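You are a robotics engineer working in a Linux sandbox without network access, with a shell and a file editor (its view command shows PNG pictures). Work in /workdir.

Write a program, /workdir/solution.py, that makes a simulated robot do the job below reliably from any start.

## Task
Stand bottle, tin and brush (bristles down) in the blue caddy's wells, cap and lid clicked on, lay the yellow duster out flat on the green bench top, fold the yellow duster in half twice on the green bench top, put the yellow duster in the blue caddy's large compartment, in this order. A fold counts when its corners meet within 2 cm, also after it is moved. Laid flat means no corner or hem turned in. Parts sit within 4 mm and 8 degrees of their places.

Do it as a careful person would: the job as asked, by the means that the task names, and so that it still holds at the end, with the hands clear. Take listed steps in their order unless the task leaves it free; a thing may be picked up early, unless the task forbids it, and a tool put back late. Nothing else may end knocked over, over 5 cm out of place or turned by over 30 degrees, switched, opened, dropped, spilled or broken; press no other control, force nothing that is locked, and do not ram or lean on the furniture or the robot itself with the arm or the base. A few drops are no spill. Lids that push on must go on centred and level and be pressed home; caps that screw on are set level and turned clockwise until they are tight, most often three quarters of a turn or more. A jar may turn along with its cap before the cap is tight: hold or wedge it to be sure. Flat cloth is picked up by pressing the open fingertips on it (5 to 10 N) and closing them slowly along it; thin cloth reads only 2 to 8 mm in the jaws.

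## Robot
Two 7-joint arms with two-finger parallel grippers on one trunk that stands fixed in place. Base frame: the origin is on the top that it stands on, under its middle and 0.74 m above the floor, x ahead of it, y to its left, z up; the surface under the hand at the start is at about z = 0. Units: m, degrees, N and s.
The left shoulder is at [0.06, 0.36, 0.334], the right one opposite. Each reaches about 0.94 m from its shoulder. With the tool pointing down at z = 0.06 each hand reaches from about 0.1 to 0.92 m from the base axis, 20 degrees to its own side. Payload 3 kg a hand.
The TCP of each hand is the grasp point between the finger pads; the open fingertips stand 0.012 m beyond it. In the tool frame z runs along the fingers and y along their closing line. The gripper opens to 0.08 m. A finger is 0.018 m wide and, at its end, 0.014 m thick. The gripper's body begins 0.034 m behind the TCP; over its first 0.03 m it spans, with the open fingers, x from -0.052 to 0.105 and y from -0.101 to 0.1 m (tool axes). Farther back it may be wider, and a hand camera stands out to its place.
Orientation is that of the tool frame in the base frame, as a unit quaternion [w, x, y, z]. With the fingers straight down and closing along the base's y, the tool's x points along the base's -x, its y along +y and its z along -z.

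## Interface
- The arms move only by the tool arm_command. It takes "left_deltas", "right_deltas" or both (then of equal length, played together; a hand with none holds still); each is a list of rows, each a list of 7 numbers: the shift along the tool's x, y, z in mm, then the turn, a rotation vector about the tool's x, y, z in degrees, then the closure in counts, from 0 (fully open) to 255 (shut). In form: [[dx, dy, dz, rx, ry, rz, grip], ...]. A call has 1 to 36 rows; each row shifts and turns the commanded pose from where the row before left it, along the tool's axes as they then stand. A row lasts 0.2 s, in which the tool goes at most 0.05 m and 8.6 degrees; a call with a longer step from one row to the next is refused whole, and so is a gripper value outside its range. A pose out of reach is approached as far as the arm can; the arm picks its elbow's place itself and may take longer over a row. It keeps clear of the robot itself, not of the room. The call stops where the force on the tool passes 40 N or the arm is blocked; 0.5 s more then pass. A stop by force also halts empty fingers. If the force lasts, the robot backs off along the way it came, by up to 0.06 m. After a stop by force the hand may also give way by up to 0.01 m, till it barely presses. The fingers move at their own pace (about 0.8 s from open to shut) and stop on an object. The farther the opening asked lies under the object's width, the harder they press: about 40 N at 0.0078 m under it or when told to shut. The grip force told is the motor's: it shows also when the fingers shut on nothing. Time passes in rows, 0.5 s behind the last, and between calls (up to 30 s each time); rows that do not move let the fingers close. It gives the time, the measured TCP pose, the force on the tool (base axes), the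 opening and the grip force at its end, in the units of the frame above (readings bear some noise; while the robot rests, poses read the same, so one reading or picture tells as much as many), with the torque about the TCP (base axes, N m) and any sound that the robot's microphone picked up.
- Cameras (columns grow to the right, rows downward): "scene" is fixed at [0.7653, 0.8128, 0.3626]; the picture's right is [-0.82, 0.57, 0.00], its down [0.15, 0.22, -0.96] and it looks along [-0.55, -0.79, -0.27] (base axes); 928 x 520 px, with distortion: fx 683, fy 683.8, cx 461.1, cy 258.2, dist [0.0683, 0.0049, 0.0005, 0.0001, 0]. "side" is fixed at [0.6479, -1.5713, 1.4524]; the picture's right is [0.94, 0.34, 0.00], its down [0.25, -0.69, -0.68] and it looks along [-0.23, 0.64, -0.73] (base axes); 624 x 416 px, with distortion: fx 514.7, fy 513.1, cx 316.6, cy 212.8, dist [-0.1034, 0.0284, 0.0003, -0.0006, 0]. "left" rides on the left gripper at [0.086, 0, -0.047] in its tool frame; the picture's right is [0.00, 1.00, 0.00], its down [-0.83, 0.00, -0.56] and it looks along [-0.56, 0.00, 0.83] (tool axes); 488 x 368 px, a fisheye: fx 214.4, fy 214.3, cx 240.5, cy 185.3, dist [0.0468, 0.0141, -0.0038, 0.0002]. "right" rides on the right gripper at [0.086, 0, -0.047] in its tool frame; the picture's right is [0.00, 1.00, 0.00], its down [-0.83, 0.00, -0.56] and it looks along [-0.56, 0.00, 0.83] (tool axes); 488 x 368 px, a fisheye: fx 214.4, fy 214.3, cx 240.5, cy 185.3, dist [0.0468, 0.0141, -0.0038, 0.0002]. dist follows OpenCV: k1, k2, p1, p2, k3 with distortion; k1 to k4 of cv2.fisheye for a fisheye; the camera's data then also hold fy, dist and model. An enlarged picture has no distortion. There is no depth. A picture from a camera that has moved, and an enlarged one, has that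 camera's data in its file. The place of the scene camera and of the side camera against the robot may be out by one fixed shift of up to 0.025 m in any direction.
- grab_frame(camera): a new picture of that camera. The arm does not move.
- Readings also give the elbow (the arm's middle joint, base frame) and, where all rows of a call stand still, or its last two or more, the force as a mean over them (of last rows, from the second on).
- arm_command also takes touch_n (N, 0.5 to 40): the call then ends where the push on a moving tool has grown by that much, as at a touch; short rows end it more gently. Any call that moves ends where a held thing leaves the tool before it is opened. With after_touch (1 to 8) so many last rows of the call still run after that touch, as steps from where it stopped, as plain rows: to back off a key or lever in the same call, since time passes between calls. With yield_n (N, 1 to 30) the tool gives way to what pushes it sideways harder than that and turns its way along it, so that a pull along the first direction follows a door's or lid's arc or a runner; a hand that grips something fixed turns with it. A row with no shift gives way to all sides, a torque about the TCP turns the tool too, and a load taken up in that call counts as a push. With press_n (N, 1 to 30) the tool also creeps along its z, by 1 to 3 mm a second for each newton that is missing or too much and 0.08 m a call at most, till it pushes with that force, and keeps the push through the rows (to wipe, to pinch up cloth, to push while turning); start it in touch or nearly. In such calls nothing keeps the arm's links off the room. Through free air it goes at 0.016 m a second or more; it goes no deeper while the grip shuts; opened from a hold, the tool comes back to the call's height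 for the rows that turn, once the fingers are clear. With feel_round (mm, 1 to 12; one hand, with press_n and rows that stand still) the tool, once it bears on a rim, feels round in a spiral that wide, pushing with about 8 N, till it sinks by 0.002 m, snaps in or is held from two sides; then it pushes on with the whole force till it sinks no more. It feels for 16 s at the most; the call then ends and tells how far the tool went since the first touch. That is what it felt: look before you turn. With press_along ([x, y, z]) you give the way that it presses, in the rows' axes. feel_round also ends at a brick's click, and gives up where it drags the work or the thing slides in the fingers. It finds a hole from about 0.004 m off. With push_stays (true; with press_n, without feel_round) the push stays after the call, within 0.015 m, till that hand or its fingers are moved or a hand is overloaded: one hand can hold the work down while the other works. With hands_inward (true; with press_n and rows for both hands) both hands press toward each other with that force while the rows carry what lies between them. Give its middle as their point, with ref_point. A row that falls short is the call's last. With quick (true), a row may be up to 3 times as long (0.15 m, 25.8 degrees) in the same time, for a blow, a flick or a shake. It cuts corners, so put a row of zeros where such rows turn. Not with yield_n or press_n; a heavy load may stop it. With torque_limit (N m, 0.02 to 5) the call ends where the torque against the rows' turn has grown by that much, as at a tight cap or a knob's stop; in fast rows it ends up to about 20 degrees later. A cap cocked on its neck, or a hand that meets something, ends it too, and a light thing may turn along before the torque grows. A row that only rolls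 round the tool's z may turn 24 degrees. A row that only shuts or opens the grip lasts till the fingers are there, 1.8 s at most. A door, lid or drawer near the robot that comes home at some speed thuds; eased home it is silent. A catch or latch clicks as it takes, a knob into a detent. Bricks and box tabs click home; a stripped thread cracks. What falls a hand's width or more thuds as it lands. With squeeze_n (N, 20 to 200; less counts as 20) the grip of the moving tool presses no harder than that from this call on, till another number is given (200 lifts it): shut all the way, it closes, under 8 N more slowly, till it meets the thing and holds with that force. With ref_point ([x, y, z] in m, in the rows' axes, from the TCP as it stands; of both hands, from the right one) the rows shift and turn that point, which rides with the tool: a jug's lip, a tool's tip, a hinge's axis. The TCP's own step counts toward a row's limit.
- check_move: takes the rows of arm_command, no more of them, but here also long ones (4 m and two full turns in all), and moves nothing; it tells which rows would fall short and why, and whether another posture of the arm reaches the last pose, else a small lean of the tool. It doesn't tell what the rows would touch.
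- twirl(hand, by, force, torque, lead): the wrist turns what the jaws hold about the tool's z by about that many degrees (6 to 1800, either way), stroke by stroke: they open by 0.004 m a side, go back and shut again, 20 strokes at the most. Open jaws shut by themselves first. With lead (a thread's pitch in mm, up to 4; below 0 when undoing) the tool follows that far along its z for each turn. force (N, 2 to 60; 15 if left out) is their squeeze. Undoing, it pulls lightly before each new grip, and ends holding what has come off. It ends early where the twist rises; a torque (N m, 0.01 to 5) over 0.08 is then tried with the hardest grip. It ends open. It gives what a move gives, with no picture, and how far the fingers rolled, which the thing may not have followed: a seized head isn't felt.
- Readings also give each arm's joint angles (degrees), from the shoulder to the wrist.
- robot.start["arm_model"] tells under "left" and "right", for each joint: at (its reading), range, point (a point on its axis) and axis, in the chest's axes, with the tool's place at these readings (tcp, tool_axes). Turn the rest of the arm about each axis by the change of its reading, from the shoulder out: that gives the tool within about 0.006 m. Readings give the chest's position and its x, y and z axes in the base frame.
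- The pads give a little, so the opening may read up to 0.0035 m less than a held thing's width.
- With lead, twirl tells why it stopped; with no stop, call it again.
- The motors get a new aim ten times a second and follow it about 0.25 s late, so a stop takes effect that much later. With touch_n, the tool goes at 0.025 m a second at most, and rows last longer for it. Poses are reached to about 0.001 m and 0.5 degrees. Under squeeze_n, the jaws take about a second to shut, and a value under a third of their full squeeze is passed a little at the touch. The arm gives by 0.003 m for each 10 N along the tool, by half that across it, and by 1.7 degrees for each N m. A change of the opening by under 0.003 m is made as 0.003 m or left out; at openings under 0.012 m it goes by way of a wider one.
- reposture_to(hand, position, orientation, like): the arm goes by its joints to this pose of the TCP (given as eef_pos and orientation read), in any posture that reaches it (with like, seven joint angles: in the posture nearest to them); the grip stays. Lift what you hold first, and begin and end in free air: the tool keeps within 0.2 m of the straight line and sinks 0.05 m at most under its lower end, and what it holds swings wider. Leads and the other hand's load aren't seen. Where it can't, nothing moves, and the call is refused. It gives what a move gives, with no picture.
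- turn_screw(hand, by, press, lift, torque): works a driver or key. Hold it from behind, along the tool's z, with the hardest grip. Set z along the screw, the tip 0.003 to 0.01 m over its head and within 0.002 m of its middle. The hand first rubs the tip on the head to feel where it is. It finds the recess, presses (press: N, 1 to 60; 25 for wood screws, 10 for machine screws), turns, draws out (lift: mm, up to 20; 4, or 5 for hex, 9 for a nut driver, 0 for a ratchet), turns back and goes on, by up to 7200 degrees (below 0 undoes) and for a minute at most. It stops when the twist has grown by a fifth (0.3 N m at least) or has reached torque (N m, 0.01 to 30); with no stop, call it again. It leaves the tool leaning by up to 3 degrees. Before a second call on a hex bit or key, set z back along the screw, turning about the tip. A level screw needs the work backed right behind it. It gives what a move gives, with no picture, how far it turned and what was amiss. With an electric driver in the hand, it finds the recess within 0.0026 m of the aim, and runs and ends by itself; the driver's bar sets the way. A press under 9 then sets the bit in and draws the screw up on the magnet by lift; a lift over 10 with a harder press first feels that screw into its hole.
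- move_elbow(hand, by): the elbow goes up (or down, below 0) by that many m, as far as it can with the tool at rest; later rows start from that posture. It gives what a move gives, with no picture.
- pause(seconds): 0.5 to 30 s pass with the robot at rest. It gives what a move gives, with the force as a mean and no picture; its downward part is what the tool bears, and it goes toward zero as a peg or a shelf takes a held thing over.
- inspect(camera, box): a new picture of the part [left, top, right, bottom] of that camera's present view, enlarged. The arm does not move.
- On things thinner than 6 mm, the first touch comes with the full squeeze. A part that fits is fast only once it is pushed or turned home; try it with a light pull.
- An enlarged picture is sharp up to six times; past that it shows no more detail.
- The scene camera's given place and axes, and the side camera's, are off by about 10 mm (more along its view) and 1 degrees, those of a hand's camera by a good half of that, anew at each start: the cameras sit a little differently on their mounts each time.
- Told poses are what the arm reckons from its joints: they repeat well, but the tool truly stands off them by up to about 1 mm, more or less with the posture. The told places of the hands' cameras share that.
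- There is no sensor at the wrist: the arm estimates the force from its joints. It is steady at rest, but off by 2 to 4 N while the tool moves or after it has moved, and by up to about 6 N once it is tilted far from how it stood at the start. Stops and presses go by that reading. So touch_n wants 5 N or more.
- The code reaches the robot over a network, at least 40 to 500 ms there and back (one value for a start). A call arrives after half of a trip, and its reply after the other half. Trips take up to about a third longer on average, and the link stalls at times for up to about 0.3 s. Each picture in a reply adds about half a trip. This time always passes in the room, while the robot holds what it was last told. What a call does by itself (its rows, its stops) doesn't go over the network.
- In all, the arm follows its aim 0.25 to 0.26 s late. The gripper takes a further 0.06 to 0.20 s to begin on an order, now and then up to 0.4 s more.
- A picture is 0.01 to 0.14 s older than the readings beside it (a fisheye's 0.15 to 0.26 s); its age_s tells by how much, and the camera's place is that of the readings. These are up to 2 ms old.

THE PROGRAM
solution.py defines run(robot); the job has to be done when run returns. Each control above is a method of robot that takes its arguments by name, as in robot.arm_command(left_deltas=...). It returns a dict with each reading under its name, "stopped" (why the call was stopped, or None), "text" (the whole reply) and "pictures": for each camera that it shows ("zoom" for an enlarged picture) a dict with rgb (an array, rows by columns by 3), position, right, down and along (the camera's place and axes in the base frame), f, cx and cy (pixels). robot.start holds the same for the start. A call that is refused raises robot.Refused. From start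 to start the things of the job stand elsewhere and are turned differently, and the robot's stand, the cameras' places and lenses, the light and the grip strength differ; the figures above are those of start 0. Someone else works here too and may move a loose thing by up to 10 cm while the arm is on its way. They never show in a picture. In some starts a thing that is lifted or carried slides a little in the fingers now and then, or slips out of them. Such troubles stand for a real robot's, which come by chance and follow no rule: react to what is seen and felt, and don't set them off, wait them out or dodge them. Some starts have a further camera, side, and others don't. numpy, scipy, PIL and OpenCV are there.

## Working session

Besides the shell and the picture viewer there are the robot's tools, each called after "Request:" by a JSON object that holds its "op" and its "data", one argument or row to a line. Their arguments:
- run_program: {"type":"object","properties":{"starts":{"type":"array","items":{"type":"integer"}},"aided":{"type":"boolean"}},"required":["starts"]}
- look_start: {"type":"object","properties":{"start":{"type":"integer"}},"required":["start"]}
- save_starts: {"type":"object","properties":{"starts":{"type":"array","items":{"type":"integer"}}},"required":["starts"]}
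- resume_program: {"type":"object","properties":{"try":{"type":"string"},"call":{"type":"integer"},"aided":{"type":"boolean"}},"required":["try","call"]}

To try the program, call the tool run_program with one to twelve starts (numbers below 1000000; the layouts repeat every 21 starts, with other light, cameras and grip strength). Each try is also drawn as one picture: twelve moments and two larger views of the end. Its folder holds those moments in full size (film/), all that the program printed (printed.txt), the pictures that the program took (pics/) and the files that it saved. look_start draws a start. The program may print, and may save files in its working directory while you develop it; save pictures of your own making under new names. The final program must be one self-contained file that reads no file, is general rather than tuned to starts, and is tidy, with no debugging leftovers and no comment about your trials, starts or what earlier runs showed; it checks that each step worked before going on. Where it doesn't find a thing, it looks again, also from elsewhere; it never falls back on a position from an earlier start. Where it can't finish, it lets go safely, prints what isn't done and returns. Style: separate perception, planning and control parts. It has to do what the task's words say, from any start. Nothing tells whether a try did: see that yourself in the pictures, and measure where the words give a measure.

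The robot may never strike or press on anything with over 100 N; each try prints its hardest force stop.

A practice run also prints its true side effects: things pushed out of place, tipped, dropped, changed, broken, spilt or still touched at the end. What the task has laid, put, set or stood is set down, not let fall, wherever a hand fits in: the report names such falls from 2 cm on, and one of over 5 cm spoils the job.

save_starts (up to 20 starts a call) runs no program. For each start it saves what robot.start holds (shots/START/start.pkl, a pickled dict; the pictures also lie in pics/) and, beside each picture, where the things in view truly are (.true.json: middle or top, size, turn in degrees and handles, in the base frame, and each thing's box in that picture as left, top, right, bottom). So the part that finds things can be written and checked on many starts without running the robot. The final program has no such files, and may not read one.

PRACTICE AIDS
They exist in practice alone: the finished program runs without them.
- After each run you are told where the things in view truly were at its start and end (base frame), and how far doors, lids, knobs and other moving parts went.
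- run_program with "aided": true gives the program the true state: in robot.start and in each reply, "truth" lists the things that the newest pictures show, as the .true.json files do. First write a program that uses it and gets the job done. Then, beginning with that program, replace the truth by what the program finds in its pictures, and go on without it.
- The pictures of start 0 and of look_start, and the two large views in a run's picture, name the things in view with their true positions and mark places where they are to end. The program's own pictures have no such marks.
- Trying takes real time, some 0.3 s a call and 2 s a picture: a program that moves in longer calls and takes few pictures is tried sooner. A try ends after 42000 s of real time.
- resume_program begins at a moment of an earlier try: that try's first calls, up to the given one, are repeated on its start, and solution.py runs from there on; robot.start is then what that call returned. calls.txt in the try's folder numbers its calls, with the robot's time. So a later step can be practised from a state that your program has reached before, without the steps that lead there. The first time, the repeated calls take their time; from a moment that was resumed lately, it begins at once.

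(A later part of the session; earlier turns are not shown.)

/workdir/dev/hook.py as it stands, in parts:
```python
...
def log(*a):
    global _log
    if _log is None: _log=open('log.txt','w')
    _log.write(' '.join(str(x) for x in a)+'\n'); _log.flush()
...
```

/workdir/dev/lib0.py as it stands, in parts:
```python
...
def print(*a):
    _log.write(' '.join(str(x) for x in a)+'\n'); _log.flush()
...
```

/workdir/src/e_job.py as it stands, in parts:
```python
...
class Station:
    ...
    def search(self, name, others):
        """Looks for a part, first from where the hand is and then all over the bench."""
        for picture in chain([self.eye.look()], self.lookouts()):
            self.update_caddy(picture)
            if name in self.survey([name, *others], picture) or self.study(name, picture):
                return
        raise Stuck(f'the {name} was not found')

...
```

```bash
cd /workdir; cat > dev/p1.py <<'EOF'
import sys,glob,re,ast,numpy as np
np.set_printoptions(linewidth=200)
for pat in sys.argv[1:]:
  for d in sorted(glob.glob('/workdir/runs/'+pat+'*')):
    L=open(d+'/log.txt').read().split('\n'); on=False; C=None
    for i,l in enumerate(L):
        if 'T duster' in l:
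            N=np.array(ast.literal_eval(l[l.index('[['):l.index(']]')+2]))
            if on and on<3:
                x=[m for m in L[i-3:i] if re.match(r'  #\d+ t',m)][-2:]
                print('   ',' '.join('%d,%d'%tuple(np.round(1000*v[:2])) for v in N-C),' | ',' '.join(re.search(r'F \[.*?\]',m).group(0)[2:].replace('.','').replace('  ',' ')+re.search(r'gap \S+ gf \d+',m).group(0)[3:] for m in x)); on+=1
            C=N
        if l.startswith('>> fold_once'):
            on=1; t=L[i+1]; print(d[-11:],re.findall(r'(right|left):\((\S+), (\S+), \S+ (\S+), (\S+),',t))
        if l.startswith('<< fold_once'):
            on=False
            if 'True' in l: print('    ->',np.round(1000*(C[0]-C[1]))[:2],np.round(1000*(C[3]-C[2]))[:2])
EOF
python3 dev/p1.py 096 094 095
```

```text
096_start39 [('right', '0.4644', '0.2778', '180.7700', '0'), ('left', '0.2150', '0.2744', '0.7700', '5')]
    2,-13 2,14 -2,13 -1,-11  |  [ 1 -0 8] 0.0147 gf 2 [-1 -1 4] 0.0143 gf 1
    0,-7 -7,5 -5,25 0,-6  |  [2 1 4] 0.0029 gf 6 [-2 -0 3] 0.0022 gf 37
    -> [21.  3.] [ 19. -21.]
096_start40 [('right', '0.4563', '0.2458', '185.1689', '0'), ('left', '0.2091', '0.2235', '5.1689', '5')]
    3,-10 2,14 -2,13 2,-12  |  [-0 0 7] 0.0146 gf 0 [ 1 -1 7] 0.0143 gf 1
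    1,-7 -1,3 0,4 -1,-6  |  [-1 2 6] 0.0024 gf 25 [-0 -2 4] 0.0024 gf 25
    -> [7. 5.] [5. 0.]
096_start41 [('right', '0.4458', '0.2197', '178.2471', '-5'), ('left', '0.1950', '0.2274', '-1.7529', '5')]
    2,-11 3,14 2,11 0,-12  |  [-3 -0 15] 0.0138 gf 1 [-0 -3 9] 0.0143 gf 0
    -1,-8 -13,2 -9,27 0,-5  |  [-1 -0 7] 0.0021 gf 27 [-1 -0 5] 0.0023 gf 27
    -> [23.  4.] [ 22. -26.]
096_start42 [('right', '0.4441', '0.2416', '180.2937', '0'), ('left', '0.1953', '0.2403', '0.2937', '5')]
    2,-11 3,14 0,13 0,-14  |  [-0 1 9] 0.0137 gf 1 [ 1 -1 7] 0.0133 gf 1
    1,-7 -13,14 -8,33 2,-4  |  [ 1 -0 7] 0.002 gf 40 [ 0 -1 5] 0.0023 gf 40
    -> [17.  7.] [ 22. -12.]
096_start43 [('right', '0.4523', '0.2377', '178.6806', '0'), ('left', '0.2043', '0.2434', '-1.3194', '5')]
    3,-11 2,13 -1,12 0,-11  |  [-0 1 4] 0.0157 gf 0 [ 1 -0 5] 0.0143 gf 0
    0,-6 1,5 0,4 0,-5  |  [-1 1 4] 0.0022 gf 41 [0 0 4] 0.0022 gf 41
    -> [5. 3.] [4. 3.]
096_start44 [('right', '0.4575', '0.2458', '187.0035', '0'), ('left', '0.2088', '0.2152', '7.0035', '5')]
    2,-8 0,14 0,11 2,-12  |  [ 1 -0 5] 0.0146 gf 0 [ 0 -0 8] 0.0146 gf 1
    1,-7 -1,4 -1,4 0,-7  |  [-0 1 3] 0.0023 gf 28 [0 1 5] 0.0023 gf 28
    -> [5. 6.] [4. 2.]
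096_start45 [('right', '0.4567', '0.2516', '184.3214', '0'), ('left', '0.2119', '0.2331', '4.3214', '5')]
    2,-10 1,14 -2,13 1,-11  |  [ 1 -2 7] 0.0152 gf 1 [-0 -0 8] 0.0152 gf 1
    -1,-7 0,4 -3,4 0,-9  |  [-1 -0 5] 0.0022 gf 30 [-2 0 6] 0.0026 gf 9
    -> [7. 5.] [12. -1.]
096_start46 [('right', '0.4553', '0.2447', '184.8183', '0'), ('left', '0.2049', '0.2236', '4.8183', '5')]
    0,-5 -1,8 -2,14 -1,-13  |  [ 1 -1 6] 0.014 gf 0 [ 0 -0 6] 0.014 gf 2
    -5,1 -4,-4 -3,3 -3,-9  |  [1 1 4] 0.0023 gf 31 [-1 0 4] 0.0 gf 24
096_start46 [('right', '0.4522', '0.2433', '185.5421', '0'), ('left', '0.2062', '0.2194', '5.5421', '5')]
    7,-6 4,15 -1,12 0,-9  |  [-0 0 8] 0.014 gf 0 [-2 2 7] 0.014 gf 2
    1,-9 -5,16 8,-1 1,-5  |  [3 0 1] 0.0023 gf 31 [-1 2 5] 0.0023 gf 31
    -> [4. 7.] [3. 5.]
094_start29 [('right', '0.4504', '0.2785', '181.8358', '0'), ('left', '0.2023', '0.2705', '1.8358', '0')]
    3,-12 1,12 0,11 -2,-12  |  [-3 -1 21] 0.0147 gf 0 [2 1 7] 0.0145 gf 1
    1,-6 0,7 0,4 0,-4  |  [-1 -1 8] 0.0025 gf 29 [2 1 6] 0.0022 gf 29
    -> [0. 4.] [1. 5.]
094_start30 [('right', '0.3236', '0.1569', '95.0758', '10'), ('left', '0.3015', '0.4058', '-84.9242', '10')]
    -1,-1 -4,0 5,2 3,0  |  [ 3 -1 1] 0.0319 gf 0 [-1 1 2] 0.0317 gf 0
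    -9,0 -8,-1 10,0 9,3  |  [2 1 7] 0.0134 gf 0 [-3 -2 17] 0.0132 gf 0
    -> [-295.  -15.] [-293.    0.]
094_start31 [('right', '0.4411', '0.2473', '181.7893', '0'), ('left', '0.1919', '0.2395', '1.7893', '0')]
    2,-11 2,13 -3,12 0,-11  |  [-0 -0 0] 0.0144 gf 0 [-0 -0 6] 0.0141 gf 1
    1,-8 -1,4 0,4 2,-6  |  [-0 -1 -0] 0.0025 gf 22 [ 1 -1 4] 0.0025 gf 22
    -> [3. 3.] [3. 2.]
094_start32 [('right', '0.2869', '0.1091', '84.6713', '0'), ('left', '0.3100', '0.3567', '-95.3287', '0')]
    -10,3 -12,0 12,-1 13,-1  |  [-2 -2 7] 0.0147 gf 0 [1 1 7] 0.0139 gf 0
    -5,1 -5,0 5,0 4,0  |  [ 1 -2 5] 0.0023 gf 40 [ 0 -1 3] 0.0023 gf 40
    -> [-294.   -3.] [-293.   -1.]
094_start33 [('right', '0.4247', '0.2286', '182.1704', '0'), ('left', '0.1734', '0.2191', '2.1704', '0')]
    3,-6 1,6 2,2 3,-1  |  [0 1 1] 0.0258 gf 0 [-1 1 -0] 0.0253 gf 0
    2,-6 1,5 3,-2 3,1  |  [1 1 0] 0.0154 gf 0 [-1 -1 11] 0.0158 gf 0
094_start34 [('right', '0.3216', '0.1209', '93.1896', '0'), ('left', '0.3078', '0.3686', '-86.8104', '0')]
    -12,6 -4,3 -2,6 11,6  |  [-1 -2 3] 0.0179 gf 0 [ 1 -1 12] 0.0083 gf 0
    -10,7 2,9 1,3 -1,2  |  [-2 -2 3] 0.0023 gf 21 [-1 1 -0] 0.0 gf 1
094_start35 [('right', '0.3152', '0.1534', '89.3490', '10'), ('left', '0.3180', '0.4024', '-90.6510', '10')]
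    0,0 0,0 0,0 0,0  |  [-0 -2 -0] 0.04 gf 0 [ 0 -1 1] 0.0397 gf 0
    -11,2 -12,0 12,3 15,2  |  [ 0 -0 6] 0.0146 gf 0 [ 4 -6 36] 0.0144 gf 0
    -> [-295.    2.] [-291.    4.]
094_start36 [('right', '0.3175', '0.1152', '93.7885', '0'), ('left', '0.3013', '0.3598', '-86.2115', '0')]
    -1,-1 -2,0 3,0 3,1  |  [ 1 0 -1] 0.0316 gf 0 [-2 -0 2] 0.0308 gf 0
    -6,2 -6,-2 4,1 9,2  |  [0 1 6] 0.0148 gf 0 [ 0 -1 6] 0.0148 gf 1
    -> [-293.    0.] [-294.  -21.]
094_start37 [('right', '0.3186', '0.1191', '92.8107', '10'), ('left', '0.3064', '0.3676', '-87.1893', '10')]
    -3,-1 -7,-2 5,0 7,0  |  [ 3 -0 -1] 0.0277 gf 0 [ 0 -2 2] 0.0254 gf 0
    -1,-2 -4,0 4,2 5,0  |  [ 1 0 -1] 0.0211 gf 0 [-2 -1 1] 0.0191 gf 2
    -> [-294.   -9.] [-292.    2.]
094_start38 [('right', '0.4113', '0.2063', '170.6730', '0'), ('left', '0.1673', '0.2464', '-9.3270', '0')]
    0,-2 1,1 -1,1 1,-1  |  [1 0 0] 0.035 gf 0 [-0 -1 2] 0.0351 gf 0
    0,-9 5,10 0,11 -2,-9  |  [1 0 1] 0.0146 gf 0 [-0 -1 7] 0.0152 gf 0
    -> [14.  3.] [ 13. -13.]
```

```bash
cd /workdir; sed -n '/>> fold_again/,$p' runs/096_start43/log.txt | cut -c1-200
```

```text
>> fold_again (.)
  #50 t94.5 w548 l [0.0984 0.5392 0.2199] [-34.8  -0.1  -0.1] F [-2. -1. -1.] gap 0.0801 gf 0 q [  5 -16   2 155   1  41 -74]
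  #50 t94.5 w548 r [0.2871 0.2916 0.3266] [130.9  20.   -0. ] F [ 1.  0. -0.] gap 0.0798 gf 0 q [ 60   2 -10 114 -11  80 -32]
  #51 grab_frame
  #52 inspect
   C  [[472, 197, 1], [467, 194, 3], [171, 192, 6], [175, 195, 4]] open 0.51 top 0.016
   QUAD [[0.172, 0.193], [0.47, 0.199], [0.469, 0.342], [0.175, 0.338]] sides [298. 143. 294. 146.] dent 5 skew 6
   = strip_end [] [[0.4701 0.2142] [0.4707 0.3286]]
>> take (., {right:(0.4552, 0.2140, 0.0180, 90.9324, 0, -2.7000, 0.0420), left:(0.4557, 0.3284, 0.0180, -89.0676, 0, 2.7000, 0.0420)}, 9)
  #53 t100.0 w566 l [0.4557 0.3282 0.0612] [-89.1   0.1   2.7] F [-1.  0.  1.] gap 0.042 gf 0 q [  2  59  50  93 -52  57 -64]
  #53 t100.0 w566 r [0.4569 0.2131 0.0594] [90.8  0.1 -2.5] F [ 1. -0. -0.] gap 0.0417 gf 0 q [ 35  18  -9 144  15  19 -34]
  #54 t100.9 w570 swing r [0.4565 0.2133 0.0597] [90.8 -0.  -2.5] F [ 1. -0. -0.] gap 0.0417 gf 0 q [ 35  18  -9 144  15  19 -34]
     * right hand out of reach, approached as far as the  : row 1
  #55 t101.9 w572 swing l [0.4556 0.3285 0.0614] [-88.9   0.    2.7] F [-1.  0.  1.] gap 0.042 gf 0 q [  2  59  50  93 -52  57 -64]
     * left hand out of reach, approached as far as the a : row 1
  #56 grab_frame
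   = duster_is_gone [] False
  #57 t103.4 w580 l [0.4559 0.3285 0.0181] [-89.5   0.    2.7] F [-1.  1.  1.] gap 0.042 gf 0 q [ -1  68  54  90 -62  60 -61]
  #57 t103.4 w580 r [0.4551 0.2145 0.0186] [90.8 -0.  -2.5] F [-0.  0.  0.] gap 0.0417 gf 0 q [ 32  25  -5 142  19  14 -37]
  #58 t106.1 w606 l [0.4446 0.3281 0.0137] [-89.6  -0.    2.3] F [2. 0. 9.] gap 0.0134 gf 0 q [ -2  67  54  93 -63  58 -60]
  #58 t106.1 w606 r [0.4419 0.2157 0.0141] [90.9 -0.1 -2.8] F [ 1. -1. 10.] gap 0.014 gf 0 q [ 32  26  -4 142  19  13 -36]
      T duster [[0.447, 0.199, 0.001], [0.448, 0.196, 0.008], [0.175, 0.192, 0.006], [0.179, 0.194, 0.005]] open 0.47 0.017
  #59 t107.5 w622 l [0.4404 0.328  0.014 ] [-89.3   0.    2.5] F [1. 0. 8.] gap 0.0064 gf 23 q [ -2  67  54  94 -63  58 -59]
  #59 t107.5 w622 r [0.4383 0.2149 0.0144] [90.9 -0.  -3. ] F [1. 1. 9.] gap 0.0056 gf 12 q [ 32  26  -4 143  20  13 -36]
      T duster [[0.441, 0.199, 0.003], [0.441, 0.194, 0.005], [0.175, 0.192, 0.006], [0.179, 0.194, 0.005]] open 0.46 0.018
<< take  True
   = strip_end [] [[0.1725 0.2121] [0.1738 0.3273]]
>> lift_end (., {left:(0.4404, 0.3280, 0.0140, -89.3095, 0.0450, 2.4691, 0.0035), right:(0.4383, 0.2149, 0.0144, 90.9459, -0.0184, -2.9809, 0.0035)}, {left:((0.4356, 0.3279, 0.0300, -89.3011, 0.0450, 
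  #60 t109.1 w642 l [0.4124 0.3275 0.0557] [-89.3  -0.1   2.3] F [-1. -1.  1.] gap 0.0062 gf 17 q [ -8  60  57 103 -61  57 -58]
  #60 t109.1 w642 r [0.4114 0.2137 0.0563] [90.9  0.3 -2.8] F [-0.  0. -3.] gap 0.0056 gf 12 q [ 39  17  -7 146  15  18 -29]
      T duster [[0.414, 0.198, 0.039], [0.412, 0.193, 0.047], [0.175, 0.193, 0.007], [0.179, 0.194, 0.005]] open 0.41 0.059
  #61 grab_frame
      T duster [[0.414, 0.198, 0.039], [0.412, 0.193, 0.046], [0.175, 0.193, 0.007], [0.179, 0.194, 0.005]] open 0.41 0.059
   = cloth_lies_at [] False
  #62 t112.0 w676 l [0.2693 0.3263 0.0955] [-89.1   0.2   0.8] F [-2. -2.  0.] gap 0.0062 gf 17 q [-32  45  69 135 -63  48 -50]
  #62 t112.0 w676 r [0.2674 0.212  0.0941] [91.7 -0.2 -0.7] F [1. 0. 1.] gap 0.0056 gf 12 q [ 54   9  -5 152   4  20  -1]
      T duster [[0.271, 0.197, 0.077], [0.269, 0.192, 0.084], [0.175, 0.193, 0.007], [0.179, 0.194, 0.005]] open 0.25 0.098
<< lift_end  True
  #63 inspect
   = strip_end [] [[0.1748 0.2148] [0.1749 0.3371]]
  #64 t113.9 w701 l [0.2036 0.3265 0.0249] [-88.2  -0.3  -0. ] F [-1.  1. -1.] gap 0.0062 gf 17 q [-30  45  58 143 -79  38 -40]
  #64 t113.9 w701 r [0.2034 0.2152 0.0259] [91.5 -0.2  0.1] F [ 2. -0.  4.] gap 0.0056 gf 12 q [ 61  22  -2 147   4  10   8]
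      T duster [[0.208, 0.201, 0.01], [0.205, 0.195, 0.016], [0.166, 0.197, 0.004], [0.17, 0.198, 0.002]] open 0.24 0.029
  #65 t119.6 w749 l [0.1795 0.3265 0.06  ] [-88.3  -0.2  -0.1] F [-1.  0. -0.] gap 0.0 gf 30 q [-39  38  66 150 -72  36 -43]
  #65 t119.6 w749 r [0.1797 0.2143 0.0593] [91.8 -0.2  0.2] F [ 2.  1. -2.] gap 0.0 gf 29 q [ 67  17  -5 147   5  16  10]
      T duster [[0.154, 0.198, 0.01], [0.151, 0.199, 0.009], [0.165, 0.197, 0.002], [0.17, 0.198, 0.001]] open 0.27 0.018
<< fold_again  True
>> stow (.)
  #66 t121.6 w755 l [0.0996 0.5392 0.2205] [-34.8  -0.   -0.2] F [-1. -0.  0.] gap 0.0795 gf 0 q [-105   42  110  151  -49   58  -37]
  #66 t121.6 w755 r [0.2787 0.3128 0.3262] [132.1  20.    0.1] F [-0. -0.  1.] gap 0.0798 gf 0 q [ 62   6 -11 110 -11  80 -33]
  #67 t126.0 w765 swing l [0.1001 0.5404 0.2199] [-34.9  -0.1   0.1] F [-3. -0. -0.] gap 0.0795 gf 0 q [  2 -16   6 155   3  41 -75]
  #68 grab_frame
  #69 inspect
   REL  [[-6, -9, 5, 10], [0, 1, -1, 0], [5, 3, -3, -4]] at [0.16  0.198 0.006] max3 20 max2 18
   QUAD [[0.153, 0.199], [0.298, 0.18], [0.315, 0.329], [0.169, 0.342]] sides [146. 150. 146. 144.] dent 5 skew 0
  #70 t128.0 w773 r [0.1913 0.2835 0.2124] [132.1  20.    0.1] F [0. 0. 0.] gap 0.0798 gf 0 q [ 65  12  -5 120  -9  67 -22]
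     * right hand out of reach, approached as far as the  : row 4 (row 4: the arm would meet the other arm; short by 0.025 m and 0.0 degrees)
  #71 inspect
  #72 grab_frame
   = in_compartment [] False
>> take (., {right:(0.3013, 0.2963, 0.0210, 83.5034, 0, -2.7000, 0.0380)}, 8)
  #73 t130.7 w782 r [0.3014 0.2964 0.0597] [83.5  0.1 -2.8] F [ 1. -1.  1.] gap 0.0384 gf 0 q [ 56  24 -10 134  18  23  -8]
  #74 t131.6 w784 swing r [0.3009 0.2965 0.0598] [83.7  0.1 -2.8] F [ 1. -1.  1.] gap 0.0384 gf 0 q [ 56  24 -10 134  18  23  -9]
     * right hand out of reach, approached as far as the  : row 1
  #75 grab_frame
   = duster_is_gone [] False
  #76 t132.9 w789 r [0.3015 0.2956 0.0211] [83.5  0.1 -2.9] F [-0.  0.  0.] gap 0.0384 gf 0 q [ 54  30  -7 133  21  19 -11]
  #77 t135.4 w813 r [0.2908 0.2984 0.0148] [83.1 -0.1 -2.6] F [ 2. -0.  8.] gap 0.0143 gf 1 q [ 55  31  -7 132  21  18  -9]
      T duster [[0.156, 0.2, 0.01], [0.153, 0.2, 0.009], [0.168, 0.198, 0.002], [0.172, 0.2, 0.001]] open 0.25 0.02
  #78 t136.8 w828 r [0.2889 0.2981 0.0152] [83.1 -0.2 -2.8] F [2. 1. 7.] gap 0.0112 gf 18 q [ 55  31  -7 132  21  18  -9]
      T duster [[0.156, 0.2, 0.01], [0.153, 0.2, 0.009], [0.168, 0.198, 0.002], [0.172, 0.2, 0.001]] open 0.24 0.022
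<< take  True
  #79 t143.5 w903 r [0.6782 0.3038 0.0298] [84.6  5.1 -4.9] F [-0. -0.  1.] gap 0.0109 gf 17 q [ 18  45 -10  98  13  45 -40]
      T caddy [0.6583 0.2298 0.013 ] yaw 128.0 tilt 0
      T duster [[0.552, 0.235, 0.04], [0.548, 0.241, 0.048], [0.548, 0.23, 0.034], [0.548, 0.23, 0.031]] open 0.23 0.048
  #80 t145.3 w922 r [0.6833 0.3077 0.0748] [84.5  5.4 -5.1] F [-0.  1. -2.] gap 0.0339 gf 0 q [ 18  41 -11  97  12  50 -39]
      T duster [[0.554, 0.235, 0.039], [0.551, 0.24, 0.047], [0.551, 0.228, 0.033], [0.55, 0.229, 0.03]] open 0.25 0.047
  #81 t147.2 w926 l [0.0991 0.5406 0.2199] [-34.9  -0.1   0.1] F [-1.  1. -0.] gap 0.0795 gf 0 q [  2 -16   6 155   3  41 -75]
  #81 t147.2 w926 r [0.6055 0.3434 0.3259] [101.6  20.3   0.3] F [ 1.  1. -1.] gap 0.0801 gf 0 q [ 30  27 -13  81  -7  88 -38]
  #82 t148.1 w928 swing r [0.6064 0.3431 0.3269] [101.7  19.9  -0. ] F [ 0.  1. -1.] gap 0.0801 gf 0 q [ 30  27 -13  81  -7  88 -38]
  #83 grab_frame
  #84 inspect
   REL  [[3, -1, -1, -1], [2, 7, -5, -4], [2, 10, -4, -7]] at [0.552 0.233 0.037] max3 20 max2 11
   QUAD [[0.548, 0.227], [0.671, 0.191], [0.716, 0.331], [0.59, 0.376]] sides [128. 147. 133. 155.] dent 11 skew -4
  #85 grab_frame
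   = in_compartment [] True
<< stow  False
```

View /workdir/runs/096_start43/film.png

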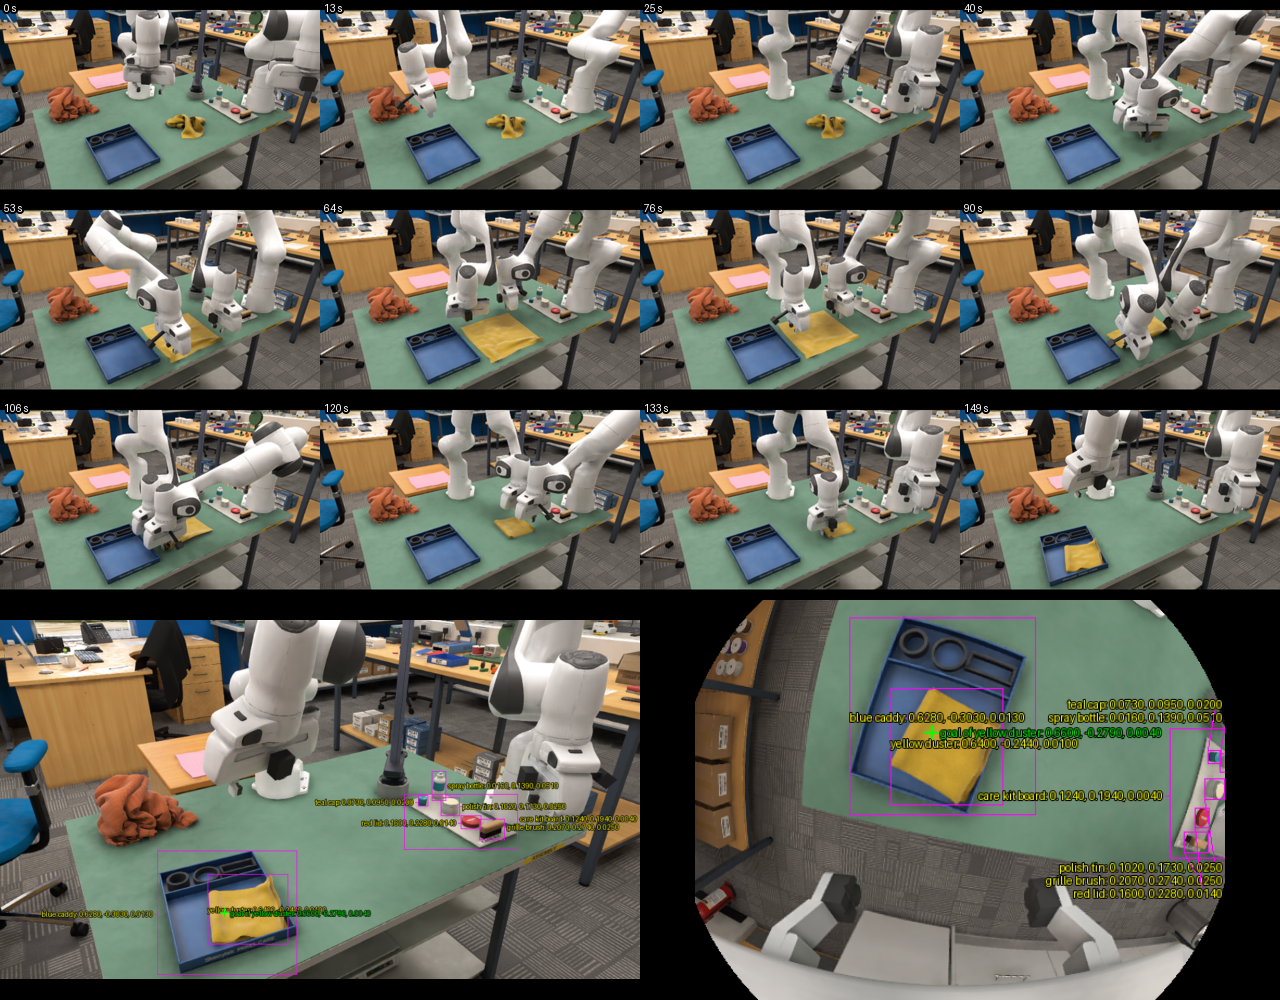

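```bash
cd /workdir; for d in runs/093* runs/092* runs/09[01]* runs/089* runs/096*; do n=$(grep -c '>> stow' $d/log.txt); [ $n -gt 0 ] && echo $d $(sed -n '/>> stow/,$p' $d/log.txt | grep "T caddy" | cut -c15-); done; sed -n '/>> fold_again/,$p' runs/096_start46/log.txt | cut -c1-200 | head -30
```

```text
runs/093_start25
runs/093_start26 [0.6201 0.2383 0.013 ] yaw 135.0 tilt 0 [0.6237 0.2432 0.013 ] yaw 134.0 tilt 0 [0.606 0.2383 0.013 ] yaw 138.0 tilt 0 [0.6003 0.2383 0.013 ] yaw 139.0 tilt 0 [0.5968 0.2376 0.013 ] yaw 139.0 tilt 0 [0.6067 0.2432 0.013 ] yaw 136.0 tilt 0 [0.6067 0.2418 0.013 ] yaw 136.0 tilt 0
runs/093_start27 [0.6251 0.2461 0.013 ] yaw 136.0 tilt 0 [0.606 0.2425 0.013 ] yaw 139.0 tilt 0 [0.6017 0.2425 0.013 ] yaw 140.0 tilt 0 [0.5982 0.2432 0.013 ] yaw 140.0 tilt 0 [0.6067 0.2461 0.013 ] yaw 137.0 tilt 0 [0.6116 0.251 0.013 ] yaw 137.0 tilt 0 [0.5911 0.2461 0.013 ] yaw 141.0 tilt 0 [0.5883 0.2461 0.013 ] yaw 142.0 tilt 0 [0.5827 0.2461 0.013 ] yaw 142.0 tilt 0 [0.5947 0.2468 0.013 ] yaw 140.0 tilt 0 [0.5989 0.2468 0.013 ] yaw 139.0 tilt 0 [0.5862 0.251 0.013 ] yaw 143.0 tilt 0 [0.5827 0.2531 0.013 ] yaw 144.0 tilt 0 [0.5834 0.2524 0.013 ] yaw 144.0 tilt 0 [0.5869 0.2517 0.013 ] yaw 143.0 tilt 0 [0.5749 0.2567 0.013 ] yaw 146.0 tilt 0 [0.5784 0.2546 0.013 ] yaw 145.0 tilt 0 [0.5855 0.2503 0.013 ] yaw 143.0 tilt 0 [0.5848 0.251 0.013 ] yaw 143.0 tilt 0
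runs/093_start28
runs/096_start40 [0.6314 0.2383 0.013 ] yaw 133.0 tilt 0
runs/096_start42
runs/096_start43 [0.6583 0.2298 0.013 ] yaw 128.0 tilt 0
runs/096_start44
runs/096_start45
>> fold_again (.)
  #67 t140.7 w706 l [0.1006 0.5397 0.2202] [-35.1   0.1  -0.1] F [ 1. -0.  1.] gap 0.08 gf 0 q [ 13 -16  -6 155  -3  41 -71]
  #67 t140.7 w706 r [0.2885 0.2848 0.3265] [130.8  20.1  -0.1] F [-0.  1.  0.] gap 0.08 gf 0 q [ 60   1  -9 116 -11  80 -32]
  #68 grab_frame
  #69 inspect
   C  [[482, 219, 2], [478, 212, 3], [182, 192, 7], [185, 197, 4]] open 0.49 top 0.027
   QUAD [[0.181, 0.191], [0.476, 0.214], [0.462, 0.344], [0.171, 0.337]] sides [296. 131. 292. 146.] dent 7 skew -9
   = strip_end [] [[0.4793 0.2328] [0.4694 0.3387]]
>> take (., {right:(0.4643, 0.2320, 0.0180, 92.8570, 0, -2.7000, 0.0420), left:(0.4544, 0.3379, 0.0194, -87.1430, -10, 2.7000, 0.0420)}, 9)
  #70 t147.0 w725 l [0.4545 0.3384 0.0595] [-87.1  -9.9   2.6] F [-0. -1.  1.] gap 0.0421 gf 0 q [164 -98 -93  90 -88  84 -58]
  #70 t147.0 w725 r [0.4638 0.2316 0.0591] [92.7 -0.1 -2.7] F [-1.  0.  1.] gap 0.0421 gf 0 q [ 46  21 -19 140  25  23 -42]
      T bottle [-0.1089  0.1457  0.051 ] yaw 133.0 tilt 0
      T tin [-0.0707  0.2291  0.025 ] yaw 133.0 tilt 0
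      T lid [-0.0672  0.309   0.014 ] yaw 133.0 tilt 0
  #71 t148.3 w729 swing r [0.4636 0.2318 0.0591] [92.7 -0.1 -2.7] F [-1. -0.  1.] gap 0.0421 gf 0 q [ 46  21 -19 140  25  23 -42]
     * right hand out of reach, approached as far as the  : row 1
  #72 t149.6 w732 swing l [0.4547 0.3383 0.0598] [-87.1  -9.9   2.6] F [-0. -2.  1.] gap 0.0421 gf 0 q [164 -98 -93  90 -88  84 -58]
     * left hand out of reach, approached as far as the a : row 1
  #73 grab_frame
   = duster_is_gone [] False
  #74 t151.9 w741 l [0.4526 0.3392 0.0331] [-86.6 -10.    2.7] F [1. 0. 1.] gap 0.0421 gf 0 q [164 -99 -95  90 -89  82 -58]
  #74 t151.9 w741 r [0.4649 0.2324 0.0182] [92.7 -0.1 -2.7] F [-2. -0.  3.] gap 0.0421 gf 0 q [ 42  28 -14 137  30  18 -46]
     * left hand out of reach, approached as far as the a : row 3 (row 3: joint 1, 2 at its end (1 is at the shoulder); short by 0.014 m and 0.0 degrees)
      T duster [[0.482, 0.219, 0.002], [0.478, 0.212, 0.003], [0.182, 0.192, 0.007], [0.185, 0.197, 0.004]] open 0.49 0.023
  #75 t153.7 w750 l [0.4541 0.3469 0.0779] [-86.6 -10.    2.7] F [ 0. -1.  0.] gap 0.0421 gf 0 q [164 -88 -99  91 -78  78 -59]
  #75 t153.7 w750 r [0.4665 0.2321 0.0633] [92.8 -0.1 -2.7] F [-2.  2. -1.] gap 0.0421 gf 0 q [ 46  21 -19 140  24  23 -42]
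      T duster [[0.482, 0.219, 0.002], [0.478, 0.212, 0.003], [0.182, 0.192, 0.007], [0.185, 0.197, 0.004]] open 0.49 0.025
  #76 t155.3 w756 l [0.4528 0.3408 0.0293] [-87.1 -10.1   2.7] F [-0.  0. -0.] gap 0.0421 gf 0 q [164 -99 -95  89 -89  82 -59]
  #76 t155.3 w756 r [0.4644 0.2314 0.0178] [92.7 -0.1 -2.7] F [-2.  0.  1.] gap 0.0421 gf 0 q [ 42  28 -14 138  30  18 -47]
     * left hand out of reach, approached as far as the a : row 3 (row 3: joint 1, 2 at its end (1 is at the shoulder); short by 0.011 m and 0.0 degrees)
```

```bash
cd /workdir; for s in 40 45; do sed -n '/>> fold_again/,/<< take  True/p' runs/096_start$s/log.txt | cut -c1-200 | head -24; done
```

```text
>> fold_again (.)
  #50 t83.2 w477 l [0.0992 0.5397 0.22  ] [-35.   -0.2  -0.1] F [-1. -1.  0.] gap 0.0797 gf 0 q [  3 -16   4 155   2  41 -75]
  #50 t83.2 w477 r [0.2901 0.2876 0.3257] [130.2  20.    0.3] F [ 0. -1.  1.] gap 0.0799 gf 0 q [ 63   2 -13 115 -11  80 -31]
  #51 grab_frame
  #52 inspect
   C  [[472, 197, 2], [465, 192, 2], [170, 194, 5], [175, 194, 4]] open 0.5 top 0.014
   QUAD [[0.171, 0.194], [0.471, 0.198], [0.47, 0.338], [0.175, 0.338]] sides [300. 140. 295. 145.] dent 6 skew 5
   = strip_end [] [[0.4713 0.2119] [0.4703 0.3259]]
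>> take (., {right:(0.4563, 0.2118, 0.0187, 90.3516, 5, -2.7000, 0.0420), left:(0.4553, 0.3258, 0.0187, -89.6484, -5, 2.7000, 0.0420)}, 9)
  #53 t86.4 w490 l [0.4557 0.3395 0.0812] [-89.4  -5.    2.9] F [-0.  0. -0.] gap 0.0416 gf 0 q [ 25  43  17  96 -10  47 -89]
  #53 t86.4 w490 r [0.4567 0.2109 0.0598] [90.1  5.2 -2.8] F [ 0. -1.  0.] gap 0.0421 gf 0 q [ 18  18   6 142  -2  26 -20]
     * left hand out of reach, approached as far as the a : row 7 (row 7: the arm would meet the other arm; short by 0.025 m and 0.0 degrees)
<< take  False
  #54 t88.8 w497 l [0.1003 0.5414 0.219 ] [-35.3  -0.1  -0.1] F [-2.  0. -0.] gap 0.0797 gf 0 q [  1 -16   6 155   3  41 -75]
  #54 t88.8 w497 r [0.2753 0.3113 0.3266] [132.5  19.8   0. ] F [ 0. -1.  1.] gap 0.0799 gf 0 q [ 31   6  21 110 -14  81 -31]
  #55 grab_frame
  #56 inspect
   C  [[472, 197, 2], [465, 192, 2], [170, 194, 5], [175, 194, 4]] open 0.5 top 0.014
   QUAD [[0.171, 0.194], [0.471, 0.198], [0.47, 0.338], [0.175, 0.338]] sides [300. 139. 294. 143.] dent 7 skew 4
   = strip_end [] [[0.4712 0.2123] [0.471  0.3256]]
>> take (., {right:(0.4562, 0.2122, 0.0187, 90.4233, 5, -2.7000, 0.0420), left:(0.4560, 0.3254, 0.0187, -89.5767, -5, 2.7000, 0.0420)}, 9)
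  #57 t92.1 w508 l [0.456 0.326 0.06 ] [-89.3  -5.    2.9] F [-2. -0.  1.] gap 0.0416 gf 0 q [ 14  50  32  94 -26  48 -78]
  #57 t92.1 w508 r [0.4581 0.2116 0.0606] [90.5  5.3 -2.6] F [-0. -0. -0.] gap 0.0421 gf 0 q [ 17  18   6 142  -4  26 -19]
  #58 t93.0 w511 swing l [0.4559 0.326  0.0599] [-89.3  -4.9   2.9] F [-1.  0.  1.] gap 0.0416 gf 0 q [ 14  50  32  94 -26  48 -78]
>> fold_again (.)
  #53 t88.1 w499 l [0.1006 0.5415 0.2198] [-35.1  -0.1   0.3] F [-0. -3. -2.] gap 0.0798 gf 0 q [  3 -16   4 154   2  42 -75]
  #53 t88.1 w499 r [0.2943 0.2929 0.3262] [130.2  20.    0.3] F [-2.  0.  0.] gap 0.08 gf 0 q [ 63   3 -14 114 -11  80 -32]
  #54 grab_frame
  #55 inspect
   C  [[467, 197, 2], [460, 192, 2], [163, 204, 4], [175, 203, 4]] open 0.5 top 0.016
   QUAD [[0.165, 0.205], [0.466, 0.199], [0.469, 0.338], [0.17, 0.338]] sides [301. 139. 299. 133.] dent 9 skew 6
   = strip_end [] [[0.4661 0.2124] [0.4705 0.3256]]
>> take (., {right:(0.4511, 0.2125, 0.0187, 89.4622, 5, -2.7000, 0.0420), left:(0.4555, 0.3257, 0.0187, -90.5378, -5, 2.7000, 0.0420)}, 9)
  #56 t92.2 w514 l [0.4567 0.3245 0.0597] [-90.7  -4.7   2.8] F [-2. -1. -1.] gap 0.0418 gf 0 q [ 13  50  33  94 -29  48 -78]
  #56 t92.2 w514 r [0.4506 0.2068 0.0687] [89.5  5.5 -2.9] F [ 0. -1.  0.] gap 0.042 gf 0 q [ 26  16  -1 143   2  27 -22]
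     * right hand out of reach, approached as far as the  : row 8 (row 8: the arm would meet the other arm; short by 0.01 m and 0.0 degrees)
<< take  False
  #57 t94.6 w521 l [0.0993 0.5405 0.2181] [-34.9  -0.1   0.1] F [1. 1. 1.] gap 0.0798 gf 0 q [-23 -18  31 154  14  42 -83]
  #57 t94.6 w521 r [0.2738 0.3151 0.3272] [132.2  19.9   0.2] F [ 0.  0. -0.] gap 0.08 gf 0 q [ 39   6  13 109 -13  81 -31]
  #58 t96.2 w525 swing l [0.0998 0.5397 0.2203] [-34.9  -0.1   0.1] F [ 0. -1.  2.] gap 0.0798 gf 0 q [  1 -16   6 155   3  42 -75]
  #59 grab_frame
  #60 inspect
   C  [[467, 197, 2], [460, 192, 2], [163, 204, 4], [175, 203, 4]] open 0.5 top 0.016
   QUAD [[0.164, 0.205], [0.465, 0.198], [0.47, 0.338], [0.171, 0.336]] sides [301. 139. 300. 131.] dent 10 skew 8
   = strip_end [] [[0.4659 0.212 ] [0.4709 0.3248]]
>> take (., {right:(0.4509, 0.2121, 0.0187, 89.5687, 5, -2.7000, 0.0420), left:(0.4559, 0.3249, 0.0187, -90.4313, -5, 2.7000, 0.0420)}, 9)
  #61 t99.8 w538 l [0.4558 0.3243 0.06  ] [-90.3  -4.9   2.6] F [-1. -0.  1.] gap 0.0418 gf 0 q [  8  53  40  94 -36  50 -74]
  #61 t99.8 w538 r [0.4522 0.2132 0.0599] [89.9  4.9 -2.5] F [-0. -0. -0.] gap 0.042 gf 0 q [ 24  18   0 142   1  25 -21]
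```

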